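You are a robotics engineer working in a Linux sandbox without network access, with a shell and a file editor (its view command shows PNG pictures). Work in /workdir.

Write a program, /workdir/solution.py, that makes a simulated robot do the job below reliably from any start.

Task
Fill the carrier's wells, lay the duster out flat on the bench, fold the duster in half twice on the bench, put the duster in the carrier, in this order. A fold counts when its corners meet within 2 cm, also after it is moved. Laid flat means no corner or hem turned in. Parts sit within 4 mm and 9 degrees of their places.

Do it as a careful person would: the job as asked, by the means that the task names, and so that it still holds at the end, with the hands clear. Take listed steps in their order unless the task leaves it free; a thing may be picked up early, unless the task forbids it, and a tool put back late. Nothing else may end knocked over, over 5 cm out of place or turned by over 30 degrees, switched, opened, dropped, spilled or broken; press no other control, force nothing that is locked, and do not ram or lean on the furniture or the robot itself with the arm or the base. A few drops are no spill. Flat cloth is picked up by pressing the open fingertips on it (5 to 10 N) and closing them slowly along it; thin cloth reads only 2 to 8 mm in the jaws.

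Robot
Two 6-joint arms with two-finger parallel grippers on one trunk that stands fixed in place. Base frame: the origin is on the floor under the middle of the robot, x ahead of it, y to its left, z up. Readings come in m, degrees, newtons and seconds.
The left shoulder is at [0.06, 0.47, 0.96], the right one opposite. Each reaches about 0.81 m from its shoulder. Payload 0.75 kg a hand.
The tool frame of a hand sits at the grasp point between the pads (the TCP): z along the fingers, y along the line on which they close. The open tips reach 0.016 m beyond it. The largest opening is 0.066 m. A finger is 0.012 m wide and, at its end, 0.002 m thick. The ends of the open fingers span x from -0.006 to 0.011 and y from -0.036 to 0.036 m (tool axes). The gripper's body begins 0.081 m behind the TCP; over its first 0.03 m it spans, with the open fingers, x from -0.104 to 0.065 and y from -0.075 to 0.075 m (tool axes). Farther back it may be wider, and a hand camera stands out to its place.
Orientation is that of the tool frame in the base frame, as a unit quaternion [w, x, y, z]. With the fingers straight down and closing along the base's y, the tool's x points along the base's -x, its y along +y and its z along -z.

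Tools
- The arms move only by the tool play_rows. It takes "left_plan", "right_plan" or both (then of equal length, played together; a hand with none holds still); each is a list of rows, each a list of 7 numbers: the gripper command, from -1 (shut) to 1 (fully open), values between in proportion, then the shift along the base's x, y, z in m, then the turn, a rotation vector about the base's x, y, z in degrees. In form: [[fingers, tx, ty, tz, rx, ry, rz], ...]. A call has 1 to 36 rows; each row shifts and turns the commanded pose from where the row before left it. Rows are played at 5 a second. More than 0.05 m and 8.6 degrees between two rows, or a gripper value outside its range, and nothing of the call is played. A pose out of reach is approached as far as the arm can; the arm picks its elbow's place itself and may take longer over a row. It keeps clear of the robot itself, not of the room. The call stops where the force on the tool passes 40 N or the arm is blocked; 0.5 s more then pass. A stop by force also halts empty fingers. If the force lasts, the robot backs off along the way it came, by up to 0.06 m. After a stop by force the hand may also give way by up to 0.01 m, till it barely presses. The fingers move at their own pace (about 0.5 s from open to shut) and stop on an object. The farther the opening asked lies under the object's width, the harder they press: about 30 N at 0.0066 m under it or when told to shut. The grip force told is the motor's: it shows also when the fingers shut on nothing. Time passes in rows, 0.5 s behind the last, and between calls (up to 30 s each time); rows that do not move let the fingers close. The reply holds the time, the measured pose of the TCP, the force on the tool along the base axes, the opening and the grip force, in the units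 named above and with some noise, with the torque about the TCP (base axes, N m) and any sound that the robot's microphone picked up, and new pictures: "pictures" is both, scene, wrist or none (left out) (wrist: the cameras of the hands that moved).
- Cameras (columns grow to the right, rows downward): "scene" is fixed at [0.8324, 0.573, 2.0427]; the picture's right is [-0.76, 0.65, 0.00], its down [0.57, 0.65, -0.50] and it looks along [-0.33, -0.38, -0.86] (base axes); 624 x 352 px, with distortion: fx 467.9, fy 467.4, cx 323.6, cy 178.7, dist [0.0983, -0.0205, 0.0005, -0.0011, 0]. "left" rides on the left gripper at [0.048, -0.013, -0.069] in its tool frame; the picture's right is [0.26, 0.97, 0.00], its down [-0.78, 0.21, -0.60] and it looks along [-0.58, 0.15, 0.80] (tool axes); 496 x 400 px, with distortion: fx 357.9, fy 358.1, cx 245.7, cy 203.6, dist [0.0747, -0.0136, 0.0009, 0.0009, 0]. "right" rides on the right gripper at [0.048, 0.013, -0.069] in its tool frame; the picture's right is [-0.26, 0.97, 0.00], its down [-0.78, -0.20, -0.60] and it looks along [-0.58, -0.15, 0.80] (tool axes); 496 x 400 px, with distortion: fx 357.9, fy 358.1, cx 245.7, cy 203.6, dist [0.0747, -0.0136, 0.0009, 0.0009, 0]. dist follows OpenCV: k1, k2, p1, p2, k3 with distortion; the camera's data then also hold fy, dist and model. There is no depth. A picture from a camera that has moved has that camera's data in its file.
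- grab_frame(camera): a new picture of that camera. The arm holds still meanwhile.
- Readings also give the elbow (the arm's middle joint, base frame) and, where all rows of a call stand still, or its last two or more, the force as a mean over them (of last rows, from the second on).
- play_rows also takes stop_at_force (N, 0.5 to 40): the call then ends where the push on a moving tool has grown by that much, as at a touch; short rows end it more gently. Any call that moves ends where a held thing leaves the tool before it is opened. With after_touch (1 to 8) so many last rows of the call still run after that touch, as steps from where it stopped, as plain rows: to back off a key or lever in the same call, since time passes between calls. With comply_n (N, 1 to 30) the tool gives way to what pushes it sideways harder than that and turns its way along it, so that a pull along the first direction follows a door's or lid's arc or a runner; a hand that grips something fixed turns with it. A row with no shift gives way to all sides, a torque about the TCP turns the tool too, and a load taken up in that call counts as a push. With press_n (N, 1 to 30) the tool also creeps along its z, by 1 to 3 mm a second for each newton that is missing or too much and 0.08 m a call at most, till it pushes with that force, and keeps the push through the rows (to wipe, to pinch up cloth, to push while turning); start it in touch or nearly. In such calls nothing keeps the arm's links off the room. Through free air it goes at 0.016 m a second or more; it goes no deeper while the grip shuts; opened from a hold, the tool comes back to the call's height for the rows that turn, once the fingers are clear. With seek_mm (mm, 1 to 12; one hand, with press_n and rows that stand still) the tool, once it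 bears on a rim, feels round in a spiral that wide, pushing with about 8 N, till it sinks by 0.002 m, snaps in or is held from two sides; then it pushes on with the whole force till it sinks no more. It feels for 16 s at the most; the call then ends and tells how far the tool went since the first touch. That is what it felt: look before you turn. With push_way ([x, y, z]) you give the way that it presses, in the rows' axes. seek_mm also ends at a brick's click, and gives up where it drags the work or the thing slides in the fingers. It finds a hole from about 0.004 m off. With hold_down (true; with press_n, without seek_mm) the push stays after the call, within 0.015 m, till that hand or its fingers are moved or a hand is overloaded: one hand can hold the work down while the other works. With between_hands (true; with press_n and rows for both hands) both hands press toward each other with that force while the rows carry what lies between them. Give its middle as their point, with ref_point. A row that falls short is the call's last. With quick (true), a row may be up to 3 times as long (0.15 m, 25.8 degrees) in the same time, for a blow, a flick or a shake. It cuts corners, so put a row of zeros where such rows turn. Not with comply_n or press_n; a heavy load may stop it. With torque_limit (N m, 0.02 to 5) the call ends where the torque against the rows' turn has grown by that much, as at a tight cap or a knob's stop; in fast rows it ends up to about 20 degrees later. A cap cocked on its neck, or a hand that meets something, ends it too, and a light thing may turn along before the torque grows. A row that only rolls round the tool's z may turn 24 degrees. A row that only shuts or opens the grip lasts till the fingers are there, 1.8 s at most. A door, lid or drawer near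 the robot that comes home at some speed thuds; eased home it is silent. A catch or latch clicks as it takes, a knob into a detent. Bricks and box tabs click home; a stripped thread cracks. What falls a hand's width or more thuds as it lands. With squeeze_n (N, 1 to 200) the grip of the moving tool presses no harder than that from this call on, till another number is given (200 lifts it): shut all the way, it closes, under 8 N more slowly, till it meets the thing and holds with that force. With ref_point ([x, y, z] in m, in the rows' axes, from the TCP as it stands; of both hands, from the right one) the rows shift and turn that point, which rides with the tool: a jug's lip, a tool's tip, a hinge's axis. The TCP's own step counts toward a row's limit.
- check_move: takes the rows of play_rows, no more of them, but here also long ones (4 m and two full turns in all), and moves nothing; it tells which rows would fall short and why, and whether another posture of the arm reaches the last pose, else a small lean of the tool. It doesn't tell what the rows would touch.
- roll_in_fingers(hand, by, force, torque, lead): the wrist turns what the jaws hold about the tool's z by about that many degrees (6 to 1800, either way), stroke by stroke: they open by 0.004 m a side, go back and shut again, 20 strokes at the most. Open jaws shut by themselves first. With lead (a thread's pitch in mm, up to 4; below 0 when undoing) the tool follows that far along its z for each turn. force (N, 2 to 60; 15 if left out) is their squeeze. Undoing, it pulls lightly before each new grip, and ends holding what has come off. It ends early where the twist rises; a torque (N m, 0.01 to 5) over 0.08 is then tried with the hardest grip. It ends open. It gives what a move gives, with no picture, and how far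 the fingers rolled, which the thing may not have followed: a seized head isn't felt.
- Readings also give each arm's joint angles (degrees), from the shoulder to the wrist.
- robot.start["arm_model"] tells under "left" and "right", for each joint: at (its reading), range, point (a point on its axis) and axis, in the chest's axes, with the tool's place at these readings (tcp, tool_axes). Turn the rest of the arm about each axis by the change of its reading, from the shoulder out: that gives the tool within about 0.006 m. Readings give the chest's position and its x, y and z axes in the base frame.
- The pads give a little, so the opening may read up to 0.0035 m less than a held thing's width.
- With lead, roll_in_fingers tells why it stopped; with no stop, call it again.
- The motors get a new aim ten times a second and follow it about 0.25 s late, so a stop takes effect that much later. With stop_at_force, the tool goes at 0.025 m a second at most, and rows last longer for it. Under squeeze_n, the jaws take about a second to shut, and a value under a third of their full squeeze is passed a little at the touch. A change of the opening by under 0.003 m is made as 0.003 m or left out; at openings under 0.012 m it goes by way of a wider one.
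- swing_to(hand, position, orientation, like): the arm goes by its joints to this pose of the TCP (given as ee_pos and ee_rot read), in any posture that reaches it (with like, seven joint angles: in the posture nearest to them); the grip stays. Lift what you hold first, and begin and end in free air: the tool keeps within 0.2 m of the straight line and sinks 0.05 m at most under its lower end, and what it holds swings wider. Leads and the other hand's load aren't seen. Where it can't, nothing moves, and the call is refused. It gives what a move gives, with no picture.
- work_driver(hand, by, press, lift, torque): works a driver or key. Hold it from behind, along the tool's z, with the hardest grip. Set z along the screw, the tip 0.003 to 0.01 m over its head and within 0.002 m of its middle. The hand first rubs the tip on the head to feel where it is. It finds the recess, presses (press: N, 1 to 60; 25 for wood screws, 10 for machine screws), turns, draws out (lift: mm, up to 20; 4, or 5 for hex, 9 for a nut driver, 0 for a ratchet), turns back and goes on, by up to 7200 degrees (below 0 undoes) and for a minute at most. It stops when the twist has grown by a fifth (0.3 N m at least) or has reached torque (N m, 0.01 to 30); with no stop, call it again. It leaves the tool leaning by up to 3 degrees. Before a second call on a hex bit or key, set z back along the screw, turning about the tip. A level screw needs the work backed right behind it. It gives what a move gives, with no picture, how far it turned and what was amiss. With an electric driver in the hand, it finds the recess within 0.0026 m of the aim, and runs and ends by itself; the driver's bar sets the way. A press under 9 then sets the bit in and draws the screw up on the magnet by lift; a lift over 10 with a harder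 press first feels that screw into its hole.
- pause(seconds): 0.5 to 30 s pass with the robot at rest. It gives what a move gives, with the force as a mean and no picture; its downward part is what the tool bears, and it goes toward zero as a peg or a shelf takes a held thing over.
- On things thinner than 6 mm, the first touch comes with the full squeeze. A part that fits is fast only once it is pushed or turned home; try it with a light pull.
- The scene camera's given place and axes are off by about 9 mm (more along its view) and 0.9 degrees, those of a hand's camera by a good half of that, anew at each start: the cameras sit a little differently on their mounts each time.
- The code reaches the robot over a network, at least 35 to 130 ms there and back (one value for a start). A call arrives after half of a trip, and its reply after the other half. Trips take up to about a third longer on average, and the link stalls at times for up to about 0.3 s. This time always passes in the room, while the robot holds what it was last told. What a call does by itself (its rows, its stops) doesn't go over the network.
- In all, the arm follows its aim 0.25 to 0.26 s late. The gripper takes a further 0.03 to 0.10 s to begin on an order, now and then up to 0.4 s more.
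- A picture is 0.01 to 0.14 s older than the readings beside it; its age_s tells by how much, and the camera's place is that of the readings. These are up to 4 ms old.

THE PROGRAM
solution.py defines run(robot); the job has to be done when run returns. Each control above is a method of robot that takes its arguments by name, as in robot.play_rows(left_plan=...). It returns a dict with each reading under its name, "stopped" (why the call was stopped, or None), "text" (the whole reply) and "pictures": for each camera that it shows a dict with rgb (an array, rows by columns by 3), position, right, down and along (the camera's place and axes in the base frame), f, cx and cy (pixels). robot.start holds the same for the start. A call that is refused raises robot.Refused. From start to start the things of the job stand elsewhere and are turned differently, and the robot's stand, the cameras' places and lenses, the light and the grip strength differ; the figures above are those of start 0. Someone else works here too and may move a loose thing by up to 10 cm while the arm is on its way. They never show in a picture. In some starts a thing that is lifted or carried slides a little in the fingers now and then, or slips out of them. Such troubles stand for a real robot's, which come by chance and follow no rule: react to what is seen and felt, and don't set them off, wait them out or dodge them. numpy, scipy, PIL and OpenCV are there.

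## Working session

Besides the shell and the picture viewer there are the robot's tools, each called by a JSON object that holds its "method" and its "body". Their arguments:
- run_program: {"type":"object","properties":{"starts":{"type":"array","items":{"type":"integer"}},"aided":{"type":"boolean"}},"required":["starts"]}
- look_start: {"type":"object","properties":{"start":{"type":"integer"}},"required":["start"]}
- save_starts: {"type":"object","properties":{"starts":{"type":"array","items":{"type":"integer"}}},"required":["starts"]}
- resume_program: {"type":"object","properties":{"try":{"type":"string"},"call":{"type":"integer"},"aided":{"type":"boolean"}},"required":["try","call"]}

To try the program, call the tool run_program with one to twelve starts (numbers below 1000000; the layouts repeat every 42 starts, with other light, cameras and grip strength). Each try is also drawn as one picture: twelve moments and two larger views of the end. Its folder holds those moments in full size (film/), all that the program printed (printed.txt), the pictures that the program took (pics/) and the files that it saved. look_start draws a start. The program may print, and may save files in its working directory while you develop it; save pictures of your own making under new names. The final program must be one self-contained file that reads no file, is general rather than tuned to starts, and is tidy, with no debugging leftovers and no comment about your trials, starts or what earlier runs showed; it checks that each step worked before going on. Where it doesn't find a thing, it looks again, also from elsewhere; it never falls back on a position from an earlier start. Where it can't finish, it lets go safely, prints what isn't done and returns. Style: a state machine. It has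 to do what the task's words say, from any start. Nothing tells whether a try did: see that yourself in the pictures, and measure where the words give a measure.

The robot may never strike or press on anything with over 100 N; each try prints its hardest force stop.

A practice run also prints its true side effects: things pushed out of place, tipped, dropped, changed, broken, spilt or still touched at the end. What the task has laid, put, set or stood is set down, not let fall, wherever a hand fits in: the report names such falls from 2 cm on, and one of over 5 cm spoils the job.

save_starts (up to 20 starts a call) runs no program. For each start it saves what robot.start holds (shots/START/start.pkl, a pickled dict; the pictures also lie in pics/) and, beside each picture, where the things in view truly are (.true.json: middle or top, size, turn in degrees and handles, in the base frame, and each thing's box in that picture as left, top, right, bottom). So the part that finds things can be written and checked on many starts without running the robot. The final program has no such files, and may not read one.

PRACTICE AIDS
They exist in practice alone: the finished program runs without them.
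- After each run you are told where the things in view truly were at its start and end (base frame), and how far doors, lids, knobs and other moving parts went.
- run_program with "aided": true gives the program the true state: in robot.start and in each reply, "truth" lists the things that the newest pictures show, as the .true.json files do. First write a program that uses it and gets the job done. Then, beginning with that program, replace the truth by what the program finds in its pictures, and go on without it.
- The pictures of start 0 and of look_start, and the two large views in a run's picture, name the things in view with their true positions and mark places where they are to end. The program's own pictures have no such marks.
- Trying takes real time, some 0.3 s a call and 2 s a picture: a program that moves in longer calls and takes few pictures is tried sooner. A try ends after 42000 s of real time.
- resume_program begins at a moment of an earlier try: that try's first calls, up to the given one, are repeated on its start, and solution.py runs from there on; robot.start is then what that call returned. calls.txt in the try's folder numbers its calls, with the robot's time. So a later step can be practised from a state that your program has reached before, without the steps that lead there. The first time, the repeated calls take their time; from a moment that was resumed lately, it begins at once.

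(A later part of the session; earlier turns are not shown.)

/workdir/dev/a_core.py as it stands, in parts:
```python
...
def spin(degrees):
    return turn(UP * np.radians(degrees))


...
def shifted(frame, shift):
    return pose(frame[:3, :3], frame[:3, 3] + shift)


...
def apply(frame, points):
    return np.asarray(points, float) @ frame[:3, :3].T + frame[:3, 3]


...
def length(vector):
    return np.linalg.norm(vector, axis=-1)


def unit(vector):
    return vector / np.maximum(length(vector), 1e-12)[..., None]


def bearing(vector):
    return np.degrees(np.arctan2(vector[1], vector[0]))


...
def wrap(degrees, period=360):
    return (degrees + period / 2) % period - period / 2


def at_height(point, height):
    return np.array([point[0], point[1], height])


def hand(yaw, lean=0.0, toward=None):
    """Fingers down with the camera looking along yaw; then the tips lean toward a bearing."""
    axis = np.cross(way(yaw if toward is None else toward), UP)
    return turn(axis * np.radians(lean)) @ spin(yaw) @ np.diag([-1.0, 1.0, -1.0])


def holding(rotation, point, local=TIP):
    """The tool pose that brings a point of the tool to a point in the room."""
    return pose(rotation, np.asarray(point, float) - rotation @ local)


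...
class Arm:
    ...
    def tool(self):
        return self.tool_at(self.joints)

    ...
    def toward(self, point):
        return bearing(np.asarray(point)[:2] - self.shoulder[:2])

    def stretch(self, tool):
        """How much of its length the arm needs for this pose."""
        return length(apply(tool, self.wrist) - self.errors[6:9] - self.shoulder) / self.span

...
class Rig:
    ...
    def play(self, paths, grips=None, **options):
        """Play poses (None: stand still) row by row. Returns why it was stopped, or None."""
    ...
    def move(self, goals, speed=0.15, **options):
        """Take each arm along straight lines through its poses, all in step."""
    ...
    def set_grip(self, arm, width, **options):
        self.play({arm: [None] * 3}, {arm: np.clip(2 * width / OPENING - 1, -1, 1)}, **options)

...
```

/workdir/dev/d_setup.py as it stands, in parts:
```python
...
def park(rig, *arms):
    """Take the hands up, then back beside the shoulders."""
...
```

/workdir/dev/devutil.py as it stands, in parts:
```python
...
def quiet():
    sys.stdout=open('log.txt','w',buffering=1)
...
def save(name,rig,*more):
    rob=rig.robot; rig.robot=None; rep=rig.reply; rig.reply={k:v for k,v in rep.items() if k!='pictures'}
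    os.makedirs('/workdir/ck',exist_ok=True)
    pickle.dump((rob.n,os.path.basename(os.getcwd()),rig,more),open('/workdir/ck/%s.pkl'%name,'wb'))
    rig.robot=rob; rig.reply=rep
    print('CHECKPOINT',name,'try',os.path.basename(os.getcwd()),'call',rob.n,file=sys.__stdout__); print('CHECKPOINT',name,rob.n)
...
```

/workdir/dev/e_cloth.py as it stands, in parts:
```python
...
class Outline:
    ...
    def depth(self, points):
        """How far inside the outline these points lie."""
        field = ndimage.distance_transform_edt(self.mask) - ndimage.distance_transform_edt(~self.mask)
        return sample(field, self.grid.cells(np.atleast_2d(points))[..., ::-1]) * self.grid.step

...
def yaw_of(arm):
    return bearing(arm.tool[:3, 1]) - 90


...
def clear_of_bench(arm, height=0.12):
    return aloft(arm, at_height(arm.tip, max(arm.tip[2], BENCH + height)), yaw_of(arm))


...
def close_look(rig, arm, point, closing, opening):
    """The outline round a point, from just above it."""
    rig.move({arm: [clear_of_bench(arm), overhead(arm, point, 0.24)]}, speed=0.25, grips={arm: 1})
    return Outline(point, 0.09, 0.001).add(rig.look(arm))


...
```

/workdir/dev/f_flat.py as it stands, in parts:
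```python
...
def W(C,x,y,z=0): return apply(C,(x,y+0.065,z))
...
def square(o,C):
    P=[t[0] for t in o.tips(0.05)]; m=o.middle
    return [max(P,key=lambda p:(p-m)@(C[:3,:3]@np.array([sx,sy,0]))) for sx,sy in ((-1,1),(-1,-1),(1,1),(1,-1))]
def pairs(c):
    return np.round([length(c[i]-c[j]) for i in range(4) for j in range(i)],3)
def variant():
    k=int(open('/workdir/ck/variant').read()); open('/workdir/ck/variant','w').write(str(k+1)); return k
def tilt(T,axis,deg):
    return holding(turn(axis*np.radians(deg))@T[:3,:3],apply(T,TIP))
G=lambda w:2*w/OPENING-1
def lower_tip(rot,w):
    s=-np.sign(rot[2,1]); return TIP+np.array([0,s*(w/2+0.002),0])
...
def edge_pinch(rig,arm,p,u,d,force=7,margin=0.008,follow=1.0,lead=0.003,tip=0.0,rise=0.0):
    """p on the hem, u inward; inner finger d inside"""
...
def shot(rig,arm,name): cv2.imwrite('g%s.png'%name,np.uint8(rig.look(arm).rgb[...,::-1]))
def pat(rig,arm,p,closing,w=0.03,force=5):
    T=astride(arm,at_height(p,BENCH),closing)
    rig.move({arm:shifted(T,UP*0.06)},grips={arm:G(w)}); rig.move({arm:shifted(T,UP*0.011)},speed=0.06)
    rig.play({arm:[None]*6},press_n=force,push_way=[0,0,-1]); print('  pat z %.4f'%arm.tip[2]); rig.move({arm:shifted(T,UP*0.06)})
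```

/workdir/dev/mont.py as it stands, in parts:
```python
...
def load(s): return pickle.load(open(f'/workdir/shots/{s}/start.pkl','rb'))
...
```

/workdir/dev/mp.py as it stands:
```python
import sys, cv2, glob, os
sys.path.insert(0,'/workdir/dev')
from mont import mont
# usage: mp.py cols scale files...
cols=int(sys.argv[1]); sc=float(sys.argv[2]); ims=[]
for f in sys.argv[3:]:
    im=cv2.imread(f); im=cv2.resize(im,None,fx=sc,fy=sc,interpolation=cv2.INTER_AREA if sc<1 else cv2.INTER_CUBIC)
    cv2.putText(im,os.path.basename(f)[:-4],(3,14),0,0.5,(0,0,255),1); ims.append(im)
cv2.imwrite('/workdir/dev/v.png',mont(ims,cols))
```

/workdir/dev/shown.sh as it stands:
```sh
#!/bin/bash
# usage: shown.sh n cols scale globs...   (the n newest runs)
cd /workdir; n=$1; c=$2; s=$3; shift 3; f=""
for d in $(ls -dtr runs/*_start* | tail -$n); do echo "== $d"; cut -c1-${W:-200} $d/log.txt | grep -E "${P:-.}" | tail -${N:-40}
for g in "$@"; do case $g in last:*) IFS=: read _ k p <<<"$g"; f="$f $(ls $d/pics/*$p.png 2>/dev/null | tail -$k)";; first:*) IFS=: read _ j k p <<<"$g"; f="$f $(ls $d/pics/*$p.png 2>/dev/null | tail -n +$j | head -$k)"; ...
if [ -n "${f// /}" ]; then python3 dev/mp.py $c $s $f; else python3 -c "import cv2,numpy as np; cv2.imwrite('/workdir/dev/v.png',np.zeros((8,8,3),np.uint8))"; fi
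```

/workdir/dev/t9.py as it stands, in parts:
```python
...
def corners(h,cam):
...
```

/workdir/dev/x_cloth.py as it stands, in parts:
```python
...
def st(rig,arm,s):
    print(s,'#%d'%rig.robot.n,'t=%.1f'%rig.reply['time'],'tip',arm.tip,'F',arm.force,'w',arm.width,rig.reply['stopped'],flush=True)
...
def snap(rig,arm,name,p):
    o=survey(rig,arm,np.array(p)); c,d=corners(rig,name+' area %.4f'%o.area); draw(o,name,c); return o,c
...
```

```bash
cd /workdir; dev/shown.sh 2 5 0.6 'g*.png' top_2.png
```

```text
== runs/051_start1
  pat z 0.7419
patted #159 open 0.51 top 0.756 own [[0.33, 0.295, 0.755], [0.291, -0.029, 0.744], [0.293, -0.032, 0.743], [0.329, 0.298, 0.752]] {}
  pat z 0.7440
patted #164 open 0.51 top 0.755 own [[0.329, 0.296, 0.744], [0.291, -0.029, 0.744], [0.293, -0.032, 0.743], [0.328, 0.3, 0.741]] {}
  down: inner at 0.0277 z 0.7429 [-1.77  1.25 10.36]
  shut: inner at 0.0291 w 0.0105 [-2.6  3.9  9.3]
dragged #172 t=297.6 tip [0.3994 0.3324 0.7678] F [ 2.5 -0.3 -1.2] w 0.0031 None
 #173 open 0.5 top 0.781 own [[0.334, 0.363, 0.762], [0.294, 0.035, 0.744], [0.296, 0.032, 0.743], [0.337, 0.364, 0.751]] {}
rolled #176 open 0.36 top 0.816 own [[0.329, 0.155, 0.776], [0.294, 0.036, 0.744], [0.296, 0.032, 0.743], [0.335, 0.173, 0.774]] {}
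over #179 open 0.26 top 0.796 own [[0.299, 0.041, 0.781], [0.294, 0.033, 0.744], [0.296, 0.031, 0.743], [0.303, 0.051, 0.773]] {}
lower end 0.004504864881049317
0.9666614655362881
down #182 open 0.26 top 0.773 own [[0.296, 0.018, 0.757], [0.292, 0.025, 0.744], [0.294, 0.023, 0.742], [0.3, 0.03, 0.753]] {}
down #182 t=307.1 tip [0.3639 0.0277 0.7583] F [0.9 0.7 1.9] w 0.0031 None
open #184 open 0.26 top 0.766 own [[0.295, 0.017, 0.749], [0.291, 0.025, 0.742], [0.294, 0.023, 0.741], [0.299, 0.029, 0.749]] {}
away #187 open 0.26 top 0.758 own [[0.295, 0.016, 0.746], [0.291, 0.025, 0.742], [0.293, 0.024, 0.741], [0.298, 0.03, 0.748]] {}
[0.011 0.01  0.002 0.014 0.01  0.01 ]
  pat z 0.7445
2 area 0.0294 #196 open 0.26 top 0.758 own [[0.295, 0.016, 0.743], [0.292, 0.024, 0.742], [0.294, 0.023, 0.741], [0.298, 0.029, 0.747]] {}
[0.009 0.007 0.002 0.014 0.009 0.009]
CHECKPOINT fold2a_1 196
== runs/052_start1
  down: inner at 0.0281 z 0.7432 [-5.98  3.08 10.25]
  shut: inner at 0.0313 w 0.0105 [-1.2  3.2  9. ]
dragged #162 t=281.6 tip [0.3956 0.3325 0.7681] F [ 2.3 -0.3 -0.9] w 0.0031 None
 #163 open 0.5 top 0.779 own [[0.336, 0.363, 0.753], [0.302, 0.038, 0.752], [0.299, 0.034, 0.747], [0.343, 0.364, 0.745]] {}
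rolled #166 open 0.34 top 0.846 own [[0.326, 0.157, 0.828], [0.302, 0.038, 0.752], [0.299, 0.034, 0.747], [0.325, 0.185, 0.829]] {}
over #169 open 0.26 top 0.795 own [[0.302, 0.044, 0.78], [0.302, 0.036, 0.75], [0.299, 0.033, 0.747], [0.308, 0.051, 0.776]] {}
lower end 0.0076401476881632615
0.9625755902197104
down #172 open 0.26 top 0.769 own [[0.301, 0.027, 0.767], [0.299, 0.032, 0.744], [0.298, 0.028, 0.743], [0.309, 0.035, 0.767]] {}
down #172 t=291.2 tip [0.3639 0.0302 0.7559] F [ 3.3 -3.5  2. ] w 0.0034 None
open #174 open 0.26 top 0.768 own [[0.3, 0.027, 0.766], [0.299, 0.033, 0.745], [0.298, 0.028, 0.744], [0.307, 0.036, 0.767]] {}
away #177 open 0.26 top 0.768 own [[0.3, 0.027, 0.766], [0.299, 0.033, 0.745], [0.298, 0.028, 0.744], [0.306, 0.036, 0.768]] {}
[0.022 0.022 0.005 0.011 0.024 0.027]
  pat z 0.7446
2 area 0.0290 #186 open 0.26 top 0.756 own [[0.296, 0.027, 0.744], [0.296, 0.027, 0.742], [0.297, 0.027, 0.741], [0.3, 0.034, 0.747]] {}
[0.002 0.003 0.001 0.009 0.009 0.01 ]
CHECKPOINT fold2b_1 186
```

View /workdir/dev/v.png

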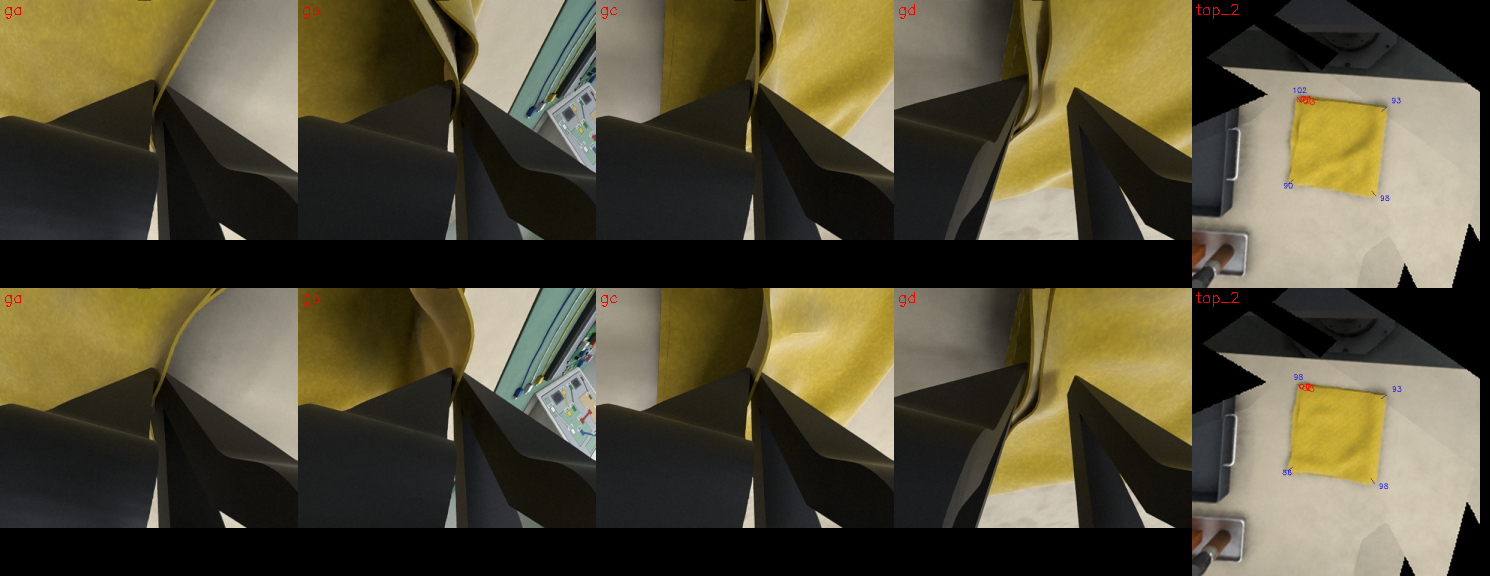

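```bash
cd /workdir; echo 0 > ck/variant; cat > solution.py <<'EOF'
import sys; sys.path.insert(0,'/workdir/dev')
from f_flat import *
def run(robot):
    quiet(); v=variant()
    rig,cal,o=load('fold2b_1',robot); L=rig.left; R=rig.right; C=cal.carrier; yaw=bearing(C[:3,0])
    nl,nr,fl,fr=square(o,C); a=unit(fr-nr); b=np.cross(UP,a); park(rig,L)
    d,f,tip,H=((0.028,0.42,9,0.09),(0.05,0.42,5,0.09),(0.028,0.42,16,0.14))[v]
    p=nr+(fr-nr)*f
    oo=close_look(rig,R,p,0,0); s=np.arange(-0.03,0.03,0.0005); p=p-b*s[np.argmax(oo.depth(p-s[:,None]*b)<0)]
    edge_pinch(rig,R,p,b,d,tip=tip); rot=R.tool[:3,:3]; print(R.stretch(R.tool),rot[:,2])
    rot2=spin(yaw-bearing(a))@rot; x=(f-0.5)*0.165
    P=lambda y,z,lean:tilt(holding(rot2,W(C,x,y,z)),way(yaw),lean-tip)
    rig.move({R:tilt(shifted(R.tool,UP*0.04-b*0.02),a,25-tip)},speed=0.08); st(rig,R,'lifted'); corners(rig); shot(rig,R,'a')
    rig.move({R:[P(0.16,H,45),P(0.0,H,35)]},speed=0.1); corners(rig,'over'); shot(rig,R,'b')
    e=-0.085+(d if v==1 else 0.005)
    rig.move({R:[P(e+0.03,0.06,10),P(e+0.005,0.035,0),P(e,0.016,0)]},speed=0.08); corners(rig,'down'); st(rig,R,'down'); shot(rig,R,'c')
    rig.set_grip(R,0.024); shot(rig,R,'d'); rig.move({R:P(e,0.15,0)},speed=0.1)
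    o,c=snap(rig,R,'2',W(C,0,0)); print(pairs(c))
EOF
```

```text
(no output)
```

{"method": "resume_program", "body": {"try": "052_start1", "call": 186, "aided": true}}

```text
start 1: the program ran to its end; ended at 343 s after 25 calls; force stops 0; side effects: none; picture: runs/053_start1/film.png
truly, at the start (base frame, m): screen spray middle [0.57, -0.365, 0.796], turned -93.0 degrees; contact cleaner middle [0.578, -0.236, 0.791], turned -93.0 degrees; dusting brush middle [0.585, -0.111, 0.784], turned -93.0 degrees; heat paste middle [0.566, -0.43, 0.767], turned -93.0 degrees; solder dispenser middle [0.574, -0.3, 0.775], turned -93.0 degrees; fuse pack middle [0.581, -0.171, 0.77], turned -93.0 degrees; duster middle [0.51, 0.17, 0.761], its own corners [[0.484, 0.178, 0.741], [0.426, 0.112, 0.761], [0.634, 0.136, 0.741], [0.552, 0.273, 0.742]], 24% lying open; bench top [0.577, -0.206, 0.74], turned -93.0 degrees; carrier top [0.389, -0.21, 0.744], turned -93.0 degrees; house-call carrier middle [0.385, -0.275, 0.757], turned -93.0 degrees; long steel tray middle [0.576, -0.27, 0.746], turned -93.0 degrees; folded blue t-shirt middle [0.436, -0.683, 0.769], turned -92.0 degrees; folded blue t-shirt middle [0.442, -0.691, 0.749], turned -95.0 degrees
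truly, at the end (base frame, m): screen spray middle [0.57, -0.365, 0.796], turned -93.0 degrees; contact cleaner middle [0.578, -0.236, 0.791], turned -93.0 degrees; dusting brush middle [0.585, -0.111, 0.784], turned -93.0 degrees; heat paste middle [0.566, -0.43, 0.767], turned -93.0 degrees; solder dispenser middle [0.574, -0.3, 0.775], turned -93.0 degrees; fuse pack middle [0.581, -0.171, 0.77], turned -93.0 degrees; duster middle [0.384, -0.147, 0.752], its own corners [[0.309, -0.306, 0.745], [0.298, -0.047, 0.742], [0.3, -0.041, 0.741], [0.311, -0.308, 0.747]], 44% lying open; bench top [0.577, -0.206, 0.74], turned -93.0 degrees; carrier top [0.389, -0.21, 0.744], turned -93.0 degrees; blue plug middle [0.354, 0.593, 0.746], turned -93.0 degrees; white plug middle [0.354, 0.648, 0.746], turned -93.0 degrees; blue lead middle [0.485, 0.584, 0.743]; yellow plug middle [0.366, 0.703, 0.746], turned -93.0 degrees; white lead middle [0.488, 0.639, 0.743]; yellow lead middle [0.491, 0.694, 0.743]; blue plug middle [0.616, 0.578, 0.746], turned -93.0 degrees
```

{"method": "resume_program", "body": {"try": "052_start1", "call": 186, "aided": true}}

```text
start 1: the program ran to its end; ended at 345 s after 25 calls; force stops 0; side effects: none; picture: runs/054_start1/film.png
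truly, at the start (base frame, m): screen spray middle [0.57, -0.365, 0.796], turned -93.0 degrees; contact cleaner middle [0.578, -0.236, 0.791], turned -93.0 degrees; dusting brush middle [0.585, -0.111, 0.784], turned -93.0 degrees; heat paste middle [0.566, -0.43, 0.767], turned -93.0 degrees; solder dispenser middle [0.574, -0.3, 0.775], turned -93.0 degrees; fuse pack middle [0.581, -0.171, 0.77], turned -93.0 degrees; duster middle [0.51, 0.17, 0.761], its own corners [[0.484, 0.178, 0.741], [0.426, 0.112, 0.761], [0.634, 0.136, 0.741], [0.552, 0.273, 0.742]], 24% lying open; bench top [0.577, -0.206, 0.74], turned -93.0 degrees; carrier top [0.389, -0.21, 0.744], turned -93.0 degrees; house-call carrier middle [0.385, -0.275, 0.757], turned -93.0 degrees; long steel tray middle [0.576, -0.27, 0.746], turned -93.0 degrees; folded blue t-shirt middle [0.436, -0.683, 0.769], turned -92.0 degrees; folded blue t-shirt middle [0.442, -0.691, 0.749], turned -95.0 degrees
truly, at the end (base frame, m): screen spray middle [0.57, -0.365, 0.796], turned -93.0 degrees; contact cleaner middle [0.578, -0.236, 0.791], turned -93.0 degrees; dusting brush middle [0.585, -0.111, 0.784], turned -93.0 degrees; heat paste middle [0.566, -0.43, 0.767], turned -93.0 degrees; solder dispenser middle [0.574, -0.3, 0.775], turned -93.0 degrees; fuse pack middle [0.581, -0.171, 0.77], turned -93.0 degrees; duster middle [0.38, -0.11, 0.753], its own corners [[0.312, -0.267, 0.745], [0.298, -0.013, 0.741], [0.298, 0.003, 0.741], [0.307, -0.265, 0.747]], 41% lying open; bench top [0.577, -0.206, 0.74], turned -93.0 degrees; carrier top [0.389, -0.21, 0.744], turned -93.0 degrees; blue plug middle [0.354, 0.593, 0.746], turned -93.0 degrees; white plug middle [0.354, 0.648, 0.746], turned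 -93.0 degrees; blue lead middle [0.485, 0.584, 0.743]; yellow plug middle [0.366, 0.703, 0.746], turned -93.0 degrees; white lead middle [0.488, 0.639, 0.743]; yellow lead middle [0.491, 0.694, 0.743]; blue plug middle [0.616, 0.578, 0.746], turned -93.0 degrees
```

{"method": "resume_program", "body": {"try": "052_start1", "call": 186, "aided": true}}

```text
start 1: the program ran to its end; ended at 343 s after 25 calls; force stops 0; side effects: none; picture: runs/055_start1/film.png
truly, at the start (base frame, m): screen spray middle [0.57, -0.365, 0.796], turned -93.0 degrees; contact cleaner middle [0.578, -0.236, 0.791], turned -93.0 degrees; dusting brush middle [0.585, -0.111, 0.784], turned -93.0 degrees; heat paste middle [0.566, -0.43, 0.767], turned -93.0 degrees; solder dispenser middle [0.574, -0.3, 0.775], turned -93.0 degrees; fuse pack middle [0.581, -0.171, 0.77], turned -93.0 degrees; duster middle [0.51, 0.17, 0.761], its own corners [[0.484, 0.178, 0.741], [0.426, 0.112, 0.761], [0.634, 0.136, 0.741], [0.552, 0.273, 0.742]], 24% lying open; bench top [0.577, -0.206, 0.74], turned -93.0 degrees; carrier top [0.389, -0.21, 0.744], turned -93.0 degrees; house-call carrier middle [0.385, -0.275, 0.757], turned -93.0 degrees; long steel tray middle [0.576, -0.27, 0.746], turned -93.0 degrees; folded blue t-shirt middle [0.436, -0.683, 0.769], turned -92.0 degrees; folded blue t-shirt middle [0.442, -0.691, 0.749], turned -95.0 degrees
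truly, at the end (base frame, m): screen spray middle [0.57, -0.365, 0.796], turned -93.0 degrees; contact cleaner middle [0.578, -0.236, 0.791], turned -93.0 degrees; dusting brush middle [0.585, -0.111, 0.784], turned -93.0 degrees; heat paste middle [0.566, -0.43, 0.767], turned -93.0 degrees; solder dispenser middle [0.574, -0.3, 0.775], turned -93.0 degrees; fuse pack middle [0.581, -0.171, 0.77], turned -93.0 degrees; duster middle [0.377, -0.146, 0.753], its own corners [[0.303, -0.305, 0.745], [0.295, -0.051, 0.742], [0.297, -0.044, 0.741], [0.307, -0.304, 0.747]], 42% lying open; bench top [0.577, -0.206, 0.74], turned -93.0 degrees; carrier top [0.389, -0.21, 0.744], turned -93.0 degrees; blue plug middle [0.354, 0.593, 0.746], turned -93.0 degrees; white plug middle [0.354, 0.648, 0.746], turned -93.0 degrees; blue lead middle [0.485, 0.584, 0.743]; yellow plug middle [0.366, 0.703, 0.746], turned -93.0 degrees; white lead middle [0.488, 0.639, 0.743]; yellow lead middle [0.491, 0.694, 0.743]; blue plug middle [0.616, 0.578, 0.746], turned -93.0 degrees
```

```bash
cd /workdir; dev/shown.sh 3 5 0.6 'g*.png' top_2.png
```

```text
== runs/053_start1
  down: inner at 0.0291 z 0.7475 [-1.82 -2.78  8.94]
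  shut: inner at 0.0322 w 0.0078 [-4.1 -7.5  9.1]
0.9060993978431373 [ 0.1138  0.1493 -0.9822]
lifted #195 t=324.6 tip [0.3626 0.0193 0.7849] F [ 4.8  5.6 -3. ] w 0.0024 None
 #196 open 0.25 top 0.793 own [[0.305, 0.013, 0.765], [0.3, 0.031, 0.743], [0.301, 0.032, 0.741], [0.309, 0.014, 0.77]] {}
over #199 open 0.39 top 0.848 own [[0.319, -0.226, 0.818], [0.299, 0.023, 0.743], [0.301, 0.028, 0.741], [0.32, -0.223, 0.831]] {}
down #202 open 0.43 top 0.778 own [[0.312, -0.307, 0.752], [0.298, -0.047, 0.742], [0.3, -0.041, 0.741], [0.316, -0.306, 0.758]] {}
down #202 t=332.0 tip [ 0.3629 -0.2952  0.7594] F [1.  1.3 2.1] w 0.0024 None
2 area 0.0507 #211 open 0.44 top 0.778 own [[0.309, -0.306, 0.745], [0.298, -0.047, 0.742], [0.3, -0.041, 0.741], [0.311, -0.308, 0.747]] {}
[0.259 0.265 0.006 0.003 0.261 0.267]
== runs/054_start1
  down: inner at 0.0492 z 0.7481 [-1.42 -0.82  7.98]
  shut: inner at 0.0557 w 0.0126 [-4.8 -9.7  8.5]
0.9433568773639429 [ 0.2794  0.0479 -0.959 ]
lifted #195 t=325.6 tip [0.3664 0.0409 0.7844] F [ 3.6  6.5 -2.9] w 0.0126 None
 #196 open 0.24 top 0.802 own [[0.313, 0.018, 0.778], [0.304, 0.033, 0.753], [0.305, 0.036, 0.749], [0.308, 0.023, 0.778]] {}
over #199 open 0.38 top 0.86 own [[0.324, -0.241, 0.833], [0.3, 0.012, 0.741], [0.3, 0.026, 0.741], [0.32, -0.239, 0.837]] {}
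down #202 open 0.4 top 0.782 own [[0.316, -0.271, 0.757], [0.298, -0.013, 0.741], [0.298, 0.003, 0.741], [0.313, -0.268, 0.761]] {}
down #202 t=334.2 tip [ 0.3636 -0.2515  0.7572] F [0.  0.8 1.9] w 0.0126 None
2 area 0.0467 #211 open 0.41 top 0.778 own [[0.312, -0.267, 0.745], [0.298, -0.013, 0.741], [0.298, 0.003, 0.741], [0.307, -0.265, 0.747]] {}
[0.254 0.27  0.016 0.006 0.252 0.268]
== runs/055_start1
  down: inner at 0.0275 z 0.7498 [-0.68 -0.87  9.54]
  shut: inner at 0.0290 w 0.0034 [-2.8 -5.9  9.5]
0.8657868213579983 [ 0.1339  0.2638 -0.9552]
lifted #195 t=324.1 tip [0.3626 0.019  0.7875] F [ 2.9  6.4 -2.8] w 0.002 None
 #196 open 0.25 top 0.791 own [[0.301, 0.013, 0.773], [0.296, 0.029, 0.743], [0.298, 0.029, 0.741], [0.305, 0.017, 0.774]] {}
over #199 open 0.35 top 0.896 own [[0.318, -0.227, 0.881], [0.299, -0.008, 0.743], [0.301, -0.002, 0.741], [0.316, -0.206, 0.893]] {}
down #202 open 0.42 top 0.778 own [[0.31, -0.31, 0.753], [0.295, -0.051, 0.742], [0.297, -0.044, 0.741], [0.314, -0.308, 0.756]] {}
down #202 t=332.5 tip [ 0.3624 -0.2968  0.7583] F [1.4 1.  3.1] w 0.002 None
2 area 0.0489 #211 open 0.42 top 0.778 own [[0.303, -0.305, 0.745], [0.295, -0.051, 0.742], [0.297, -0.044, 0.741], [0.307, -0.304, 0.747]] {}
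[0.254 0.261 0.007 0.005 0.253 0.26 ]
```

View /workdir/dev/v.png

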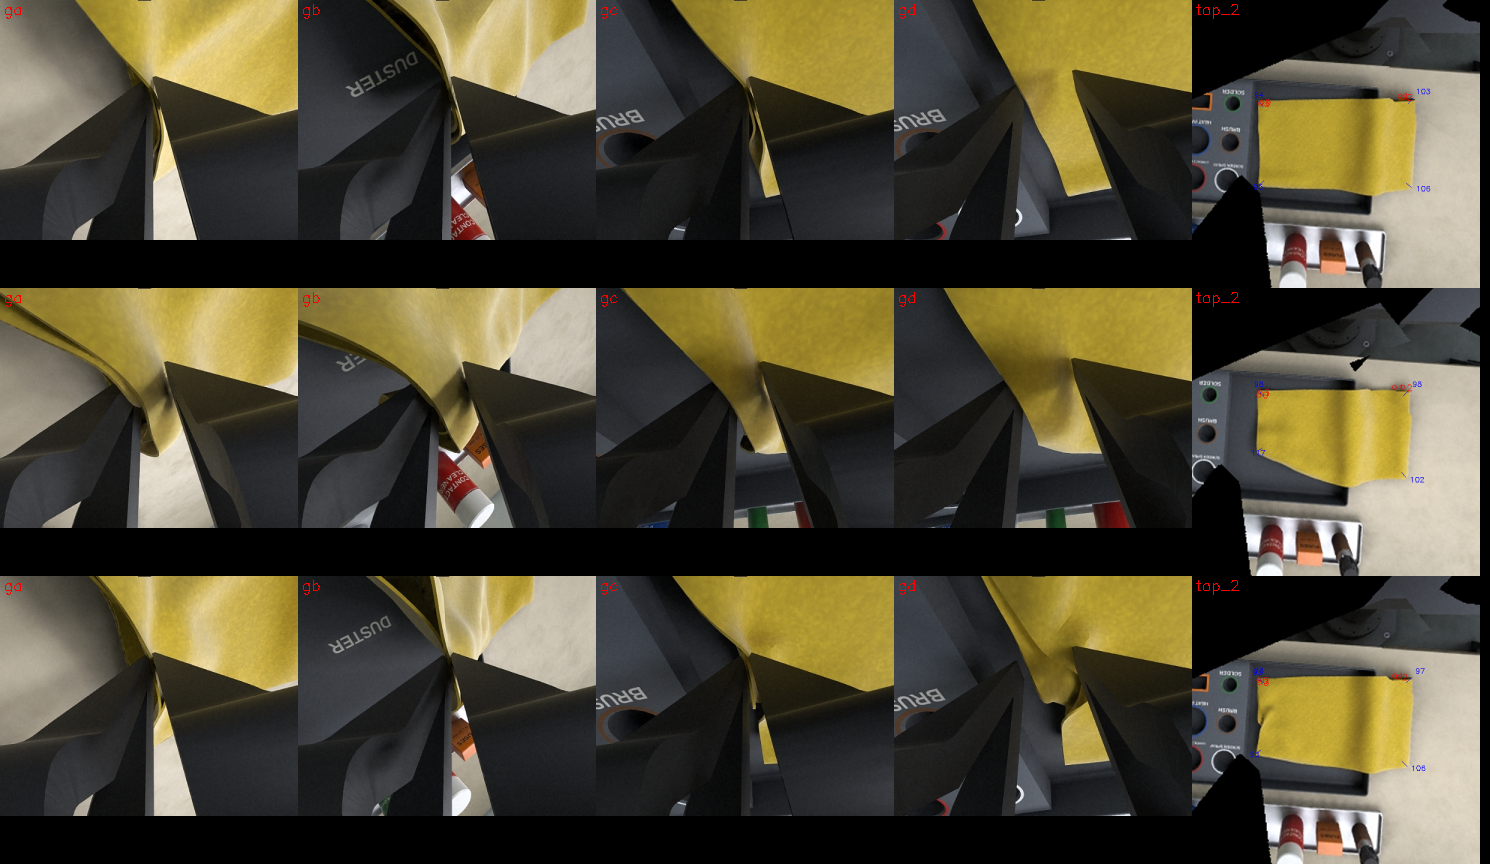

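```bash
cd /workdir; echo 0 > ck/variant; cat >> dev/f_flat.py <<'EOF'
def hem(rig,arm,p,u):
    oo=close_look(rig,arm,p,0,0); s=np.arange(-0.03,0.04,0.0005); return p-u*s[np.argmax(oo.depth(p-s[:,None]*u)<0)]
EOF
cat > solution.py <<'EOF'
import sys; sys.path.insert(0,'/workdir/dev')
from f_flat import *
def run(robot):
    quiet()
    rig,cal,o=load('fold1b_1',robot); L=rig.left; R=rig.right; C=cal.carrier; yaw=bearing(C[:3,0])
    nl,nr,fl,fr=square(o,C); b=unit(nl+fl-nr-fr); a=np.cross(b,UP); ya=bearing(a)
    d,f=0.028,0.42
    p=hem(rig,L,nl+(fl-nl)*0.5,-b); edge_pinch(rig,L,p,-b,d,tip=4); T=L.tool
    rig.move({L:[shifted(T,UP*0.02+b*0.02),shifted(T,UP*0.012+b*0.09)]},speed=0.08); rig.set_grip(L,0.03); rig.move({L:clear_of_bench(L)})
    o,c=snap(rig,L,'1',o.middle+b*0.06); nl,nr,fl,fr=square(o,C)
    for p,u in ((nr,unit(a+b)),(nl,unit(a-b))):
        pat(rig,L,p+u*0.022,bearing(u)); corners(rig,'patted')
    save('strip_1',rig,cal,o)
    p=hem(rig,L,nr+(fr-nr)*f,b); e=nl+(fl-nl)*f
    edge_pinch(rig,L,p,b,d,tip=4); y=yaw_of(L); print(L.stretch(L.tool),L.tool[:3,2])
    S=length(p-e); b=unit(p-e)
    P=lambda s,z,lean:holding(hand(y,lean,bearing(-b)),e+b*s+UP*z)
    rig.move({L:[P(S-d+0.01,0.025,0),P(S+0.06,0.05,-12)]},speed=0.08); st(rig,L,'dragged'); corners(rig); shot(rig,L,'a'); e=e+b*0.08
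    H=0.08
    rig.move({L:[P(S-0.05,0.06,-35),P(S-0.09,H,-50),P(S-0.17,H,-45)]},speed=0.1); corners(rig,'rolled'); shot(rig,L,'b')
    rig.move({L:[P(0.08,H*0.8,-35),P(0.035,0.045,-30)]},speed=0.1); c,_=corners(rig,'over'); shot(rig,L,'c')
    s=((c[0]+c[3])/2-[0.003,0.006,0]-e)@b; print('lower end',s)
    T=P(s+0.008,0.018,-30); print(L.stretch(T)); rig.move({L:T},speed=0.08); corners(rig,'down'); st(rig,L,'down')
    rig.set_grip(L,0.02); corners(rig,'open'); shot(rig,L,'d')
    rig.move({L:[P(s-0.02,0.04,-30),P(s-0.02,0.1,-10)]},speed=0.08); c,_=corners(rig,'away'); print(pairs(c))
    pat(rig,L,c[3]+unit(a+b)*0.022,bearing(a+b))
    o,c=snap(rig,L,'2',e+b*0.08); print(pairs(c)); park(rig,L); save('packet_1',rig,cal,o)
EOF
```

```text
(no output)
```

{"method": "resume_program", "body": {"try": "036_start1", "call": 154, "aided": true}}

```text
start 1: the program ran to its end; ended at 351 s after 58 calls; force stops 0; side effects: none; picture: runs/056_start1/film.png
truly, at the start (base frame, m): screen spray middle [0.57, -0.365, 0.796], turned -93.0 degrees; contact cleaner middle [0.578, -0.236, 0.791], turned -93.0 degrees; dusting brush middle [0.585, -0.111, 0.784], turned -93.0 degrees; heat paste middle [0.566, -0.43, 0.767], turned -93.0 degrees; solder dispenser middle [0.574, -0.3, 0.775], turned -93.0 degrees; fuse pack middle [0.581, -0.171, 0.77], turned -93.0 degrees; duster middle [0.51, 0.17, 0.761], its own corners [[0.484, 0.178, 0.741], [0.426, 0.112, 0.761], [0.634, 0.136, 0.741], [0.552, 0.273, 0.742]], 24% lying open; bench top [0.577, -0.206, 0.74], turned -93.0 degrees; carrier top [0.389, -0.21, 0.744], turned -93.0 degrees; house-call carrier middle [0.385, -0.275, 0.757], turned -93.0 degrees; long steel tray middle [0.576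, -0.27, 0.746], turned -93.0 degrees; folded blue t-shirt middle [0.436, -0.683, 0.769], turned -92.0 degrees; folded blue t-shirt middle [0.442, -0.691, 0.749], turned -95.0 degrees
truly, at the end (base frame, m): screen spray middle [0.57, -0.365, 0.796], turned -93.0 degrees; contact cleaner middle [0.578, -0.236, 0.791], turned -93.0 degrees; dusting brush middle [0.585, -0.111, 0.784], turned -93.0 degrees; heat paste middle [0.566, -0.43, 0.767], turned -93.0 degrees; solder dispenser middle [0.574, -0.3, 0.775], turned -93.0 degrees; fuse pack middle [0.581, -0.171, 0.77], turned -93.0 degrees; duster middle [0.396, 0.224, 0.745], its own corners [[0.328, 0.309, 0.743], [0.327, 0.317, 0.744], [0.331, 0.312, 0.748], [0.329, 0.31, 0.741]], 26% lying open; bench top [0.577, -0.206, 0.74], turned -93.0 degrees; carrier top [0.389, -0.21, 0.744], turned -93.0 degrees; blue plug middle [0.354, 0.593, 0.746], turned -93.0 degrees; white plug middle [0.354, 0.648, 0.746], turned -93.0 degrees; blue lead middle [0.485, 0.584, 0.743]; yellow plug middle [0.366, 0.703, 0.746], turned -93.0 degrees; folded blue t-shirt middle [0.436, -0.683, 0.769], turned -92.0 degrees; white lead middle [0.488, 0.639, 0.743]; folded blue t-shirt middle [0.442, -0.691, 0.749], turned -95.0 degrees
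CHECKPOINT strip_1 try 056_start1 call 181
CHECKPOINT packet_1 try 056_start1 call 212
```

```bash
cd /workdir; dev/shown.sh 1 5 0.6 'g*.png' top_2.png
```

```text
== runs/056_start1
  down: inner at 0.0282 z 0.7433 [-6.39  3.11 10.76]
  shut: inner at 0.0261 w 0.0034 [-2.6  3.3  7. ]
1 area 0.0564 #171 open 0.5 top 0.761 own [[0.339, 0.377, 0.754], [0.297, 0.057, 0.752], [0.294, 0.053, 0.747], [0.341, 0.381, 0.748]] {}
  pat z 0.7428
patted #176 open 0.51 top 0.755 own [[0.34, 0.377, 0.754], [0.295, 0.057, 0.744], [0.291, 0.052, 0.743], [0.341, 0.381, 0.748]] {}
  pat z 0.7443
patted #181 open 0.51 top 0.755 own [[0.338, 0.379, 0.746], [0.295, 0.057, 0.744], [0.291, 0.052, 0.743], [0.34, 0.381, 0.741]] {}
CHECKPOINT strip_1 181
  down: inner at 0.0275 z 0.7415 [-3.61  5.01  6.39]
  shut: inner at 0.0207 w 0.0078 [ 2.1 -6.3  9.5]
0.86265596961109 [ 0.0253  0.0433 -0.9987]
dragged #189 t=324.4 tip [ 0.3488 -0.0133  0.7785] F [-4.   5.9  1. ] w 0.0031 None
 #190 open 0.48 top 0.794 own [[0.328, 0.309, 0.746], [0.288, -0.016, 0.763], [0.289, -0.02, 0.752], [0.329, 0.311, 0.741]] {}
rolled #193 open 0.34 top 0.837 own [[0.328, 0.308, 0.746], [0.361, 0.177, 0.781], [0.316, 0.147, 0.832], [0.329, 0.309, 0.741]] {}
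over #196 open 0.26 top 0.798 own [[0.328, 0.308, 0.746], [0.344, 0.297, 0.755], [0.353, 0.286, 0.761], [0.329, 0.31, 0.741]] {}
lower end -0.004682434332911387
0.6037288240445626
down #199 open 0.25 top 0.768 own [[0.328, 0.309, 0.743], [0.329, 0.317, 0.748], [0.344, 0.311, 0.749], [0.329, 0.31, 0.741]] {}
down #199 t=333.4 tip [0.3928 0.2839 0.7579] F [ 0.9 -0.9  1.6] w 0.0031 None
open #201 open 0.26 top 0.765 own [[0.328, 0.309, 0.743], [0.329, 0.317, 0.745], [0.339, 0.311, 0.747], [0.329, 0.31, 0.741]] {}
away #204 open 0.26 top 0.763 own [[0.328, 0.309, 0.743], [0.327, 0.317, 0.744], [0.332, 0.311, 0.751], [0.329, 0.31, 0.741]] {}
[0.008 0.009 0.01  0.002 0.008 0.01 ]
  pat z 0.7460
2 area 0.0293 #211 open 0.26 top 0.763 own [[0.328, 0.309, 0.743], [0.327, 0.317, 0.744], [0.331, 0.312, 0.748], [0.329, 0.31, 0.741]] {}
[0.008 0.007 0.008 0.002 0.008 0.008]
CHECKPOINT packet_1 212
```

View /workdir/dev/v.png

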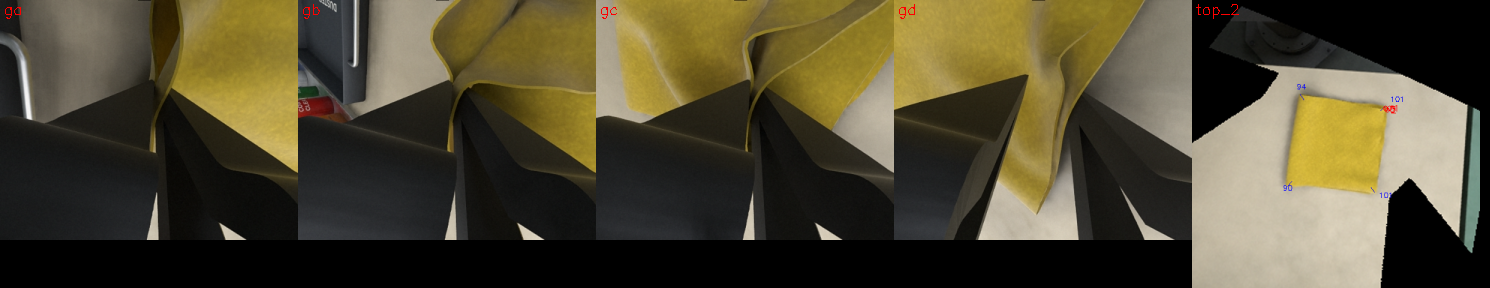

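```bash
cd /workdir; echo 0 > ck/variant; cat >> dev/f_flat.py <<'EOF'
def crease_grip(rig,arm,p,u,lean=45,w=0.04,push=0.016):
    y=arm.toward(p)+wrap(bearing(u)+90-arm.toward(p),180); rot=hand(y,lean,bearing(u)); T=lambda s,z,w:holding(rot,at_height(p+u*s,BENCH+z),lower_tip(rot,w))
    print('stretch',arm.stretch(T(push,0,w)))
    rig.move({arm:[T(-0.015,0.08,w),T(-0.015,0.03,w)]},grips={arm:G(w)}); rig.move({arm:T(-0.015,0.008,w)},speed=0.06)
    rig.play({arm:[None]*6},press_n=3,push_way=[0,0,-1]); z=apply(arm.tool,lower_tip(rot,w))[2]-BENCH; print('  down',z,arm.force)
    rig.move({arm:T(push,z,w)},speed=0.04); print('  slid',(apply(arm.tool,lower_tip(rot,w))-p)@u,apply(arm.tool,lower_tip(rot,w))[2],arm.force); shot(rig,arm,'0')
    ws=np.r_[np.arange(w-0.007,0.006,-0.007),0,0]
    rig.play({arm:[T(push,z+0.001,max(x,0.006)) for x in ws]},{arm:G(ws)}); st(rig,arm,'shut'); return y
EOF
cat > solution.py <<'EOF'
import sys; sys.path.insert(0,'/workdir/dev')
from f_flat import *
def run(robot):
    quiet(); v=variant()
    rig,cal,o=load('packet_1',robot); L=rig.left; R=rig.right; C=cal.carrier; yaw=bearing(C[:3,0])
    nl,nr,fl,fr=square(o,C); a=unit(fr-nr); b=np.cross(UP,a)
    f,H=((0.5,0.09),(0.4,0.21))[v]
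    p=hem(rig,R,nr+(fr-nr)*f,b); y=crease_grip(rig,R,p,b,48); y+=yaw-bearing(a); x=(f-0.5)*0.165
    P=lambda yy,z,lean:holding(hand(y,lean,yaw+90),W(C,x,yy,z))
    rig.move({R:shifted(R.tool,UP*0.04-b*0.04)},speed=0.08); st(rig,R,'lifted'); corners(rig); shot(rig,R,'a')
    rig.move({R:[P(0.2,H,48),P(0.04 if v else 0.0,H,40)]},speed=0.1); corners(rig,'over'); shot(rig,R,'b')
    e=-0.085+0.012
    rig.move({R:[P(e+0.03,0.06,25),P(e+0.005,0.035,12),P(e,0.018,10)]},speed=0.08); corners(rig,'down'); st(rig,R,'down')
    rig.set_grip(R,0.03); shot(rig,R,'d'); rig.move({R:P(e-0.01,0.15,5)},speed=0.1)
    o,c=snap(rig,R,'2',W(C,0,0)); print(pairs(c))
EOF
```

```text
(no output)
```

{"method": "resume_program", "body": {"try": "056_start1", "call": 212, "aided": true}}

```text
start 1: the program ran to its end; ended at 385 s after 24 calls; force stops 0; side effects: none; picture: runs/057_start1/film.png
truly, at the start (base frame, m): screen spray middle [0.57, -0.365, 0.796], turned -93.0 degrees; contact cleaner middle [0.578, -0.236, 0.791], turned -93.0 degrees; dusting brush middle [0.585, -0.111, 0.784], turned -93.0 degrees; heat paste middle [0.566, -0.43, 0.767], turned -93.0 degrees; solder dispenser middle [0.574, -0.3, 0.775], turned -93.0 degrees; fuse pack middle [0.581, -0.171, 0.77], turned -93.0 degrees; duster middle [0.51, 0.17, 0.761], its own corners [[0.484, 0.178, 0.741], [0.426, 0.112, 0.761], [0.634, 0.136, 0.741], [0.552, 0.273, 0.742]], 24% lying open; bench top [0.577, -0.206, 0.74], turned -93.0 degrees; carrier top [0.389, -0.21, 0.744], turned -93.0 degrees; house-call carrier middle [0.385, -0.275, 0.757], turned -93.0 degrees; long steel tray middle [0.576, -0.27, 0.746], turned -93.0 degrees; folded blue t-shirt middle [0.436,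 -0.683, 0.769], turned -92.0 degrees; folded blue t-shirt middle [0.442, -0.691, 0.749], turned -95.0 degrees
truly, at the end (base frame, m): screen spray middle [0.57, -0.365, 0.796], turned -93.0 degrees; contact cleaner middle [0.578, -0.236, 0.791], turned -93.0 degrees; dusting brush middle [0.585, -0.111, 0.784], turned -93.0 degrees; heat paste middle [0.566, -0.43, 0.767], turned -93.0 degrees; solder dispenser middle [0.574, -0.3, 0.775], turned -93.0 degrees; fuse pack middle [0.581, -0.171, 0.77], turned -93.0 degrees; duster middle [0.388, -0.236, 0.748], its own corners [[0.314, -0.155, 0.747], [0.313, -0.151, 0.749], [0.312, -0.156, 0.75], [0.312, -0.158, 0.745]], 24% lying open; bench top [0.577, -0.206, 0.74], turned -93.0 degrees; carrier top [0.389, -0.21, 0.744], turned -93.0 degrees; blue plug middle [0.354, 0.593, 0.746], turned -93.0 degrees; white plug middle [0.354, 0.648, 0.746], turned -93.0 degrees; blue lead middle [0.485, 0.584, 0.743]; yellow plug middle [0.366, 0.703, 0.746], turned -93.0 degrees; white lead middle [0.488, 0.639, 0.743]; yellow lead middle [0.491, 0.694, 0.743]; house-call carrier middle [0.385, -0.275, 0.757], turned -93.0 degrees
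```

{"method": "resume_program", "body": {"try": "056_start1", "call": 212, "aided": true}}

```text
start 1: the program ran to its end; ended at 388 s after 24 calls; force stops 0; side effects: none; picture: runs/058_start1/film.png
truly, at the start (base frame, m): screen spray middle [0.57, -0.365, 0.796], turned -93.0 degrees; contact cleaner middle [0.578, -0.236, 0.791], turned -93.0 degrees; dusting brush middle [0.585, -0.111, 0.784], turned -93.0 degrees; heat paste middle [0.566, -0.43, 0.767], turned -93.0 degrees; solder dispenser middle [0.574, -0.3, 0.775], turned -93.0 degrees; fuse pack middle [0.581, -0.171, 0.77], turned -93.0 degrees; duster middle [0.51, 0.17, 0.761], its own corners [[0.484, 0.178, 0.741], [0.426, 0.112, 0.761], [0.634, 0.136, 0.741], [0.552, 0.273, 0.742]], 24% lying open; bench top [0.577, -0.206, 0.74], turned -93.0 degrees; carrier top [0.389, -0.21, 0.744], turned -93.0 degrees; house-call carrier middle [0.385, -0.275, 0.757], turned -93.0 degrees; long steel tray middle [0.576, -0.27, 0.746], turned -93.0 degrees; folded blue t-shirt middle [0.436, -0.683, 0.769], turned -92.0 degrees; folded blue t-shirt middle [0.442, -0.691, 0.749], turned -95.0 degrees
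truly, at the end (base frame, m): screen spray middle [0.57, -0.365, 0.796], turned -93.0 degrees; contact cleaner middle [0.578, -0.236, 0.791], turned -93.0 degrees; dusting brush middle [0.585, -0.111, 0.784], turned -93.0 degrees; heat paste middle [0.566, -0.43, 0.767], turned -93.0 degrees; solder dispenser middle [0.574, -0.3, 0.775], turned -93.0 degrees; fuse pack middle [0.581, -0.171, 0.77], turned -93.0 degrees; duster middle [0.392, -0.243, 0.758], its own corners [[0.324, -0.199, 0.745], [0.328, -0.177, 0.746], [0.325, -0.17, 0.745], [0.334, -0.211, 0.745]], 20% lying open; bench top [0.577, -0.206, 0.74], turned -93.0 degrees; carrier top [0.389, -0.21, 0.744], turned -93.0 degrees; blue plug middle [0.354, 0.593, 0.746], turned -93.0 degrees; white plug middle [0.354, 0.648, 0.746], turned -93.0 degrees; blue lead middle [0.485, 0.584, 0.743]; yellow plug middle [0.366, 0.703, 0.746], turned -93.0 degrees; white lead middle [0.488, 0.639, 0.743]; yellow lead middle [0.491, 0.694, 0.743]; house-call carrier middle [0.385, -0.275, 0.757], turned -93.0 degrees
```

```bash
cd /workdir; dev/shown.sh 2 5 0.6 'g*.png' top_2.png
```

```text
== runs/057_start1
stretch 0.9477926585636385
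  down 0.0073850635815433385 [-2.68 -4.34  6.15]
  slid 0.01432558935559342 0.7474690963514864 [-4.6 -8.5  5.4]
shut #220 t=365.8 tip [0.3857 0.1663 0.7552] F [ 5.9  8.5 -0.3] w 0.0044 None
lifted #221 t=367.3 tip [0.3809 0.1251 0.7911] F [ 3.4  6.  -4.7] w 0.0037 None
 #222 open 0.24 top 0.801 own [[0.317, 0.26, 0.743], [0.316, 0.266, 0.745], [0.318, 0.26, 0.746], [0.318, 0.262, 0.741]] {}
over #225 open 0.16 top 0.863 own [[0.317, -0.127, 0.747], [0.316, -0.123, 0.749], [0.315, -0.127, 0.75], [0.315, -0.131, 0.745]] {}
down #228 open 0.22 top 0.783 own [[0.314, -0.155, 0.747], [0.313, -0.151, 0.749], [0.312, -0.156, 0.75], [0.312, -0.158, 0.745]] {}
down #228 t=375.8 tip [ 0.3777 -0.2901  0.7598] F [-1.2 -2.2  4. ] w 0.0041 None
2 area 0.0293 #236 open 0.24 top 0.769 own [[0.314, -0.155, 0.747], [0.313, -0.151, 0.749], [0.312, -0.156, 0.75], [0.312, -0.158, 0.745]] {}
[0.005 0.004 0.005 0.004 0.008 0.005]
== runs/058_start1
stretch 0.9374421059723689
  down 0.007263841965872264 [-2.57 -4.67  6.17]
  slid 0.014529161787447812 0.7473150255597525 [ -5.5 -12.    7.5]
shut #220 t=366.6 tip [0.3715 0.1698 0.7573] F [ 4.2  6.5 -1.2] w 0.0037 None
lifted #221 t=368.1 tip [0.3662 0.1286 0.7917] F [ 4.4  6.4 -4.6] w 0.0037 None
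 #222 open 0.24 top 0.8 own [[0.321, 0.268, 0.743], [0.319, 0.272, 0.745], [0.319, 0.263, 0.746], [0.322, 0.269, 0.741]] {}
over #225 open 0.09 top 0.979 own [[0.337, -0.154, 0.815], [0.336, -0.15, 0.816], [0.331, -0.153, 0.828], [0.357, -0.168, 0.81]] {}
down #228 open 0.18 top 0.787 own [[0.324, -0.199, 0.745], [0.328, -0.178, 0.746], [0.325, -0.17, 0.745], [0.334, -0.211, 0.745]] {}
down #228 t=378.2 tip [ 0.3602 -0.287   0.7614] F [-1.5 -1.6  2.2] w 0.0037 None
2 area 0.0225 #236 open 0.2 top 0.786 own [[0.324, -0.199, 0.745], [0.328, -0.177, 0.746], [0.325, -0.17, 0.745], [0.334, -0.211, 0.745]] {}
[0.022 0.029 0.008 0.016 0.035 0.042]
```

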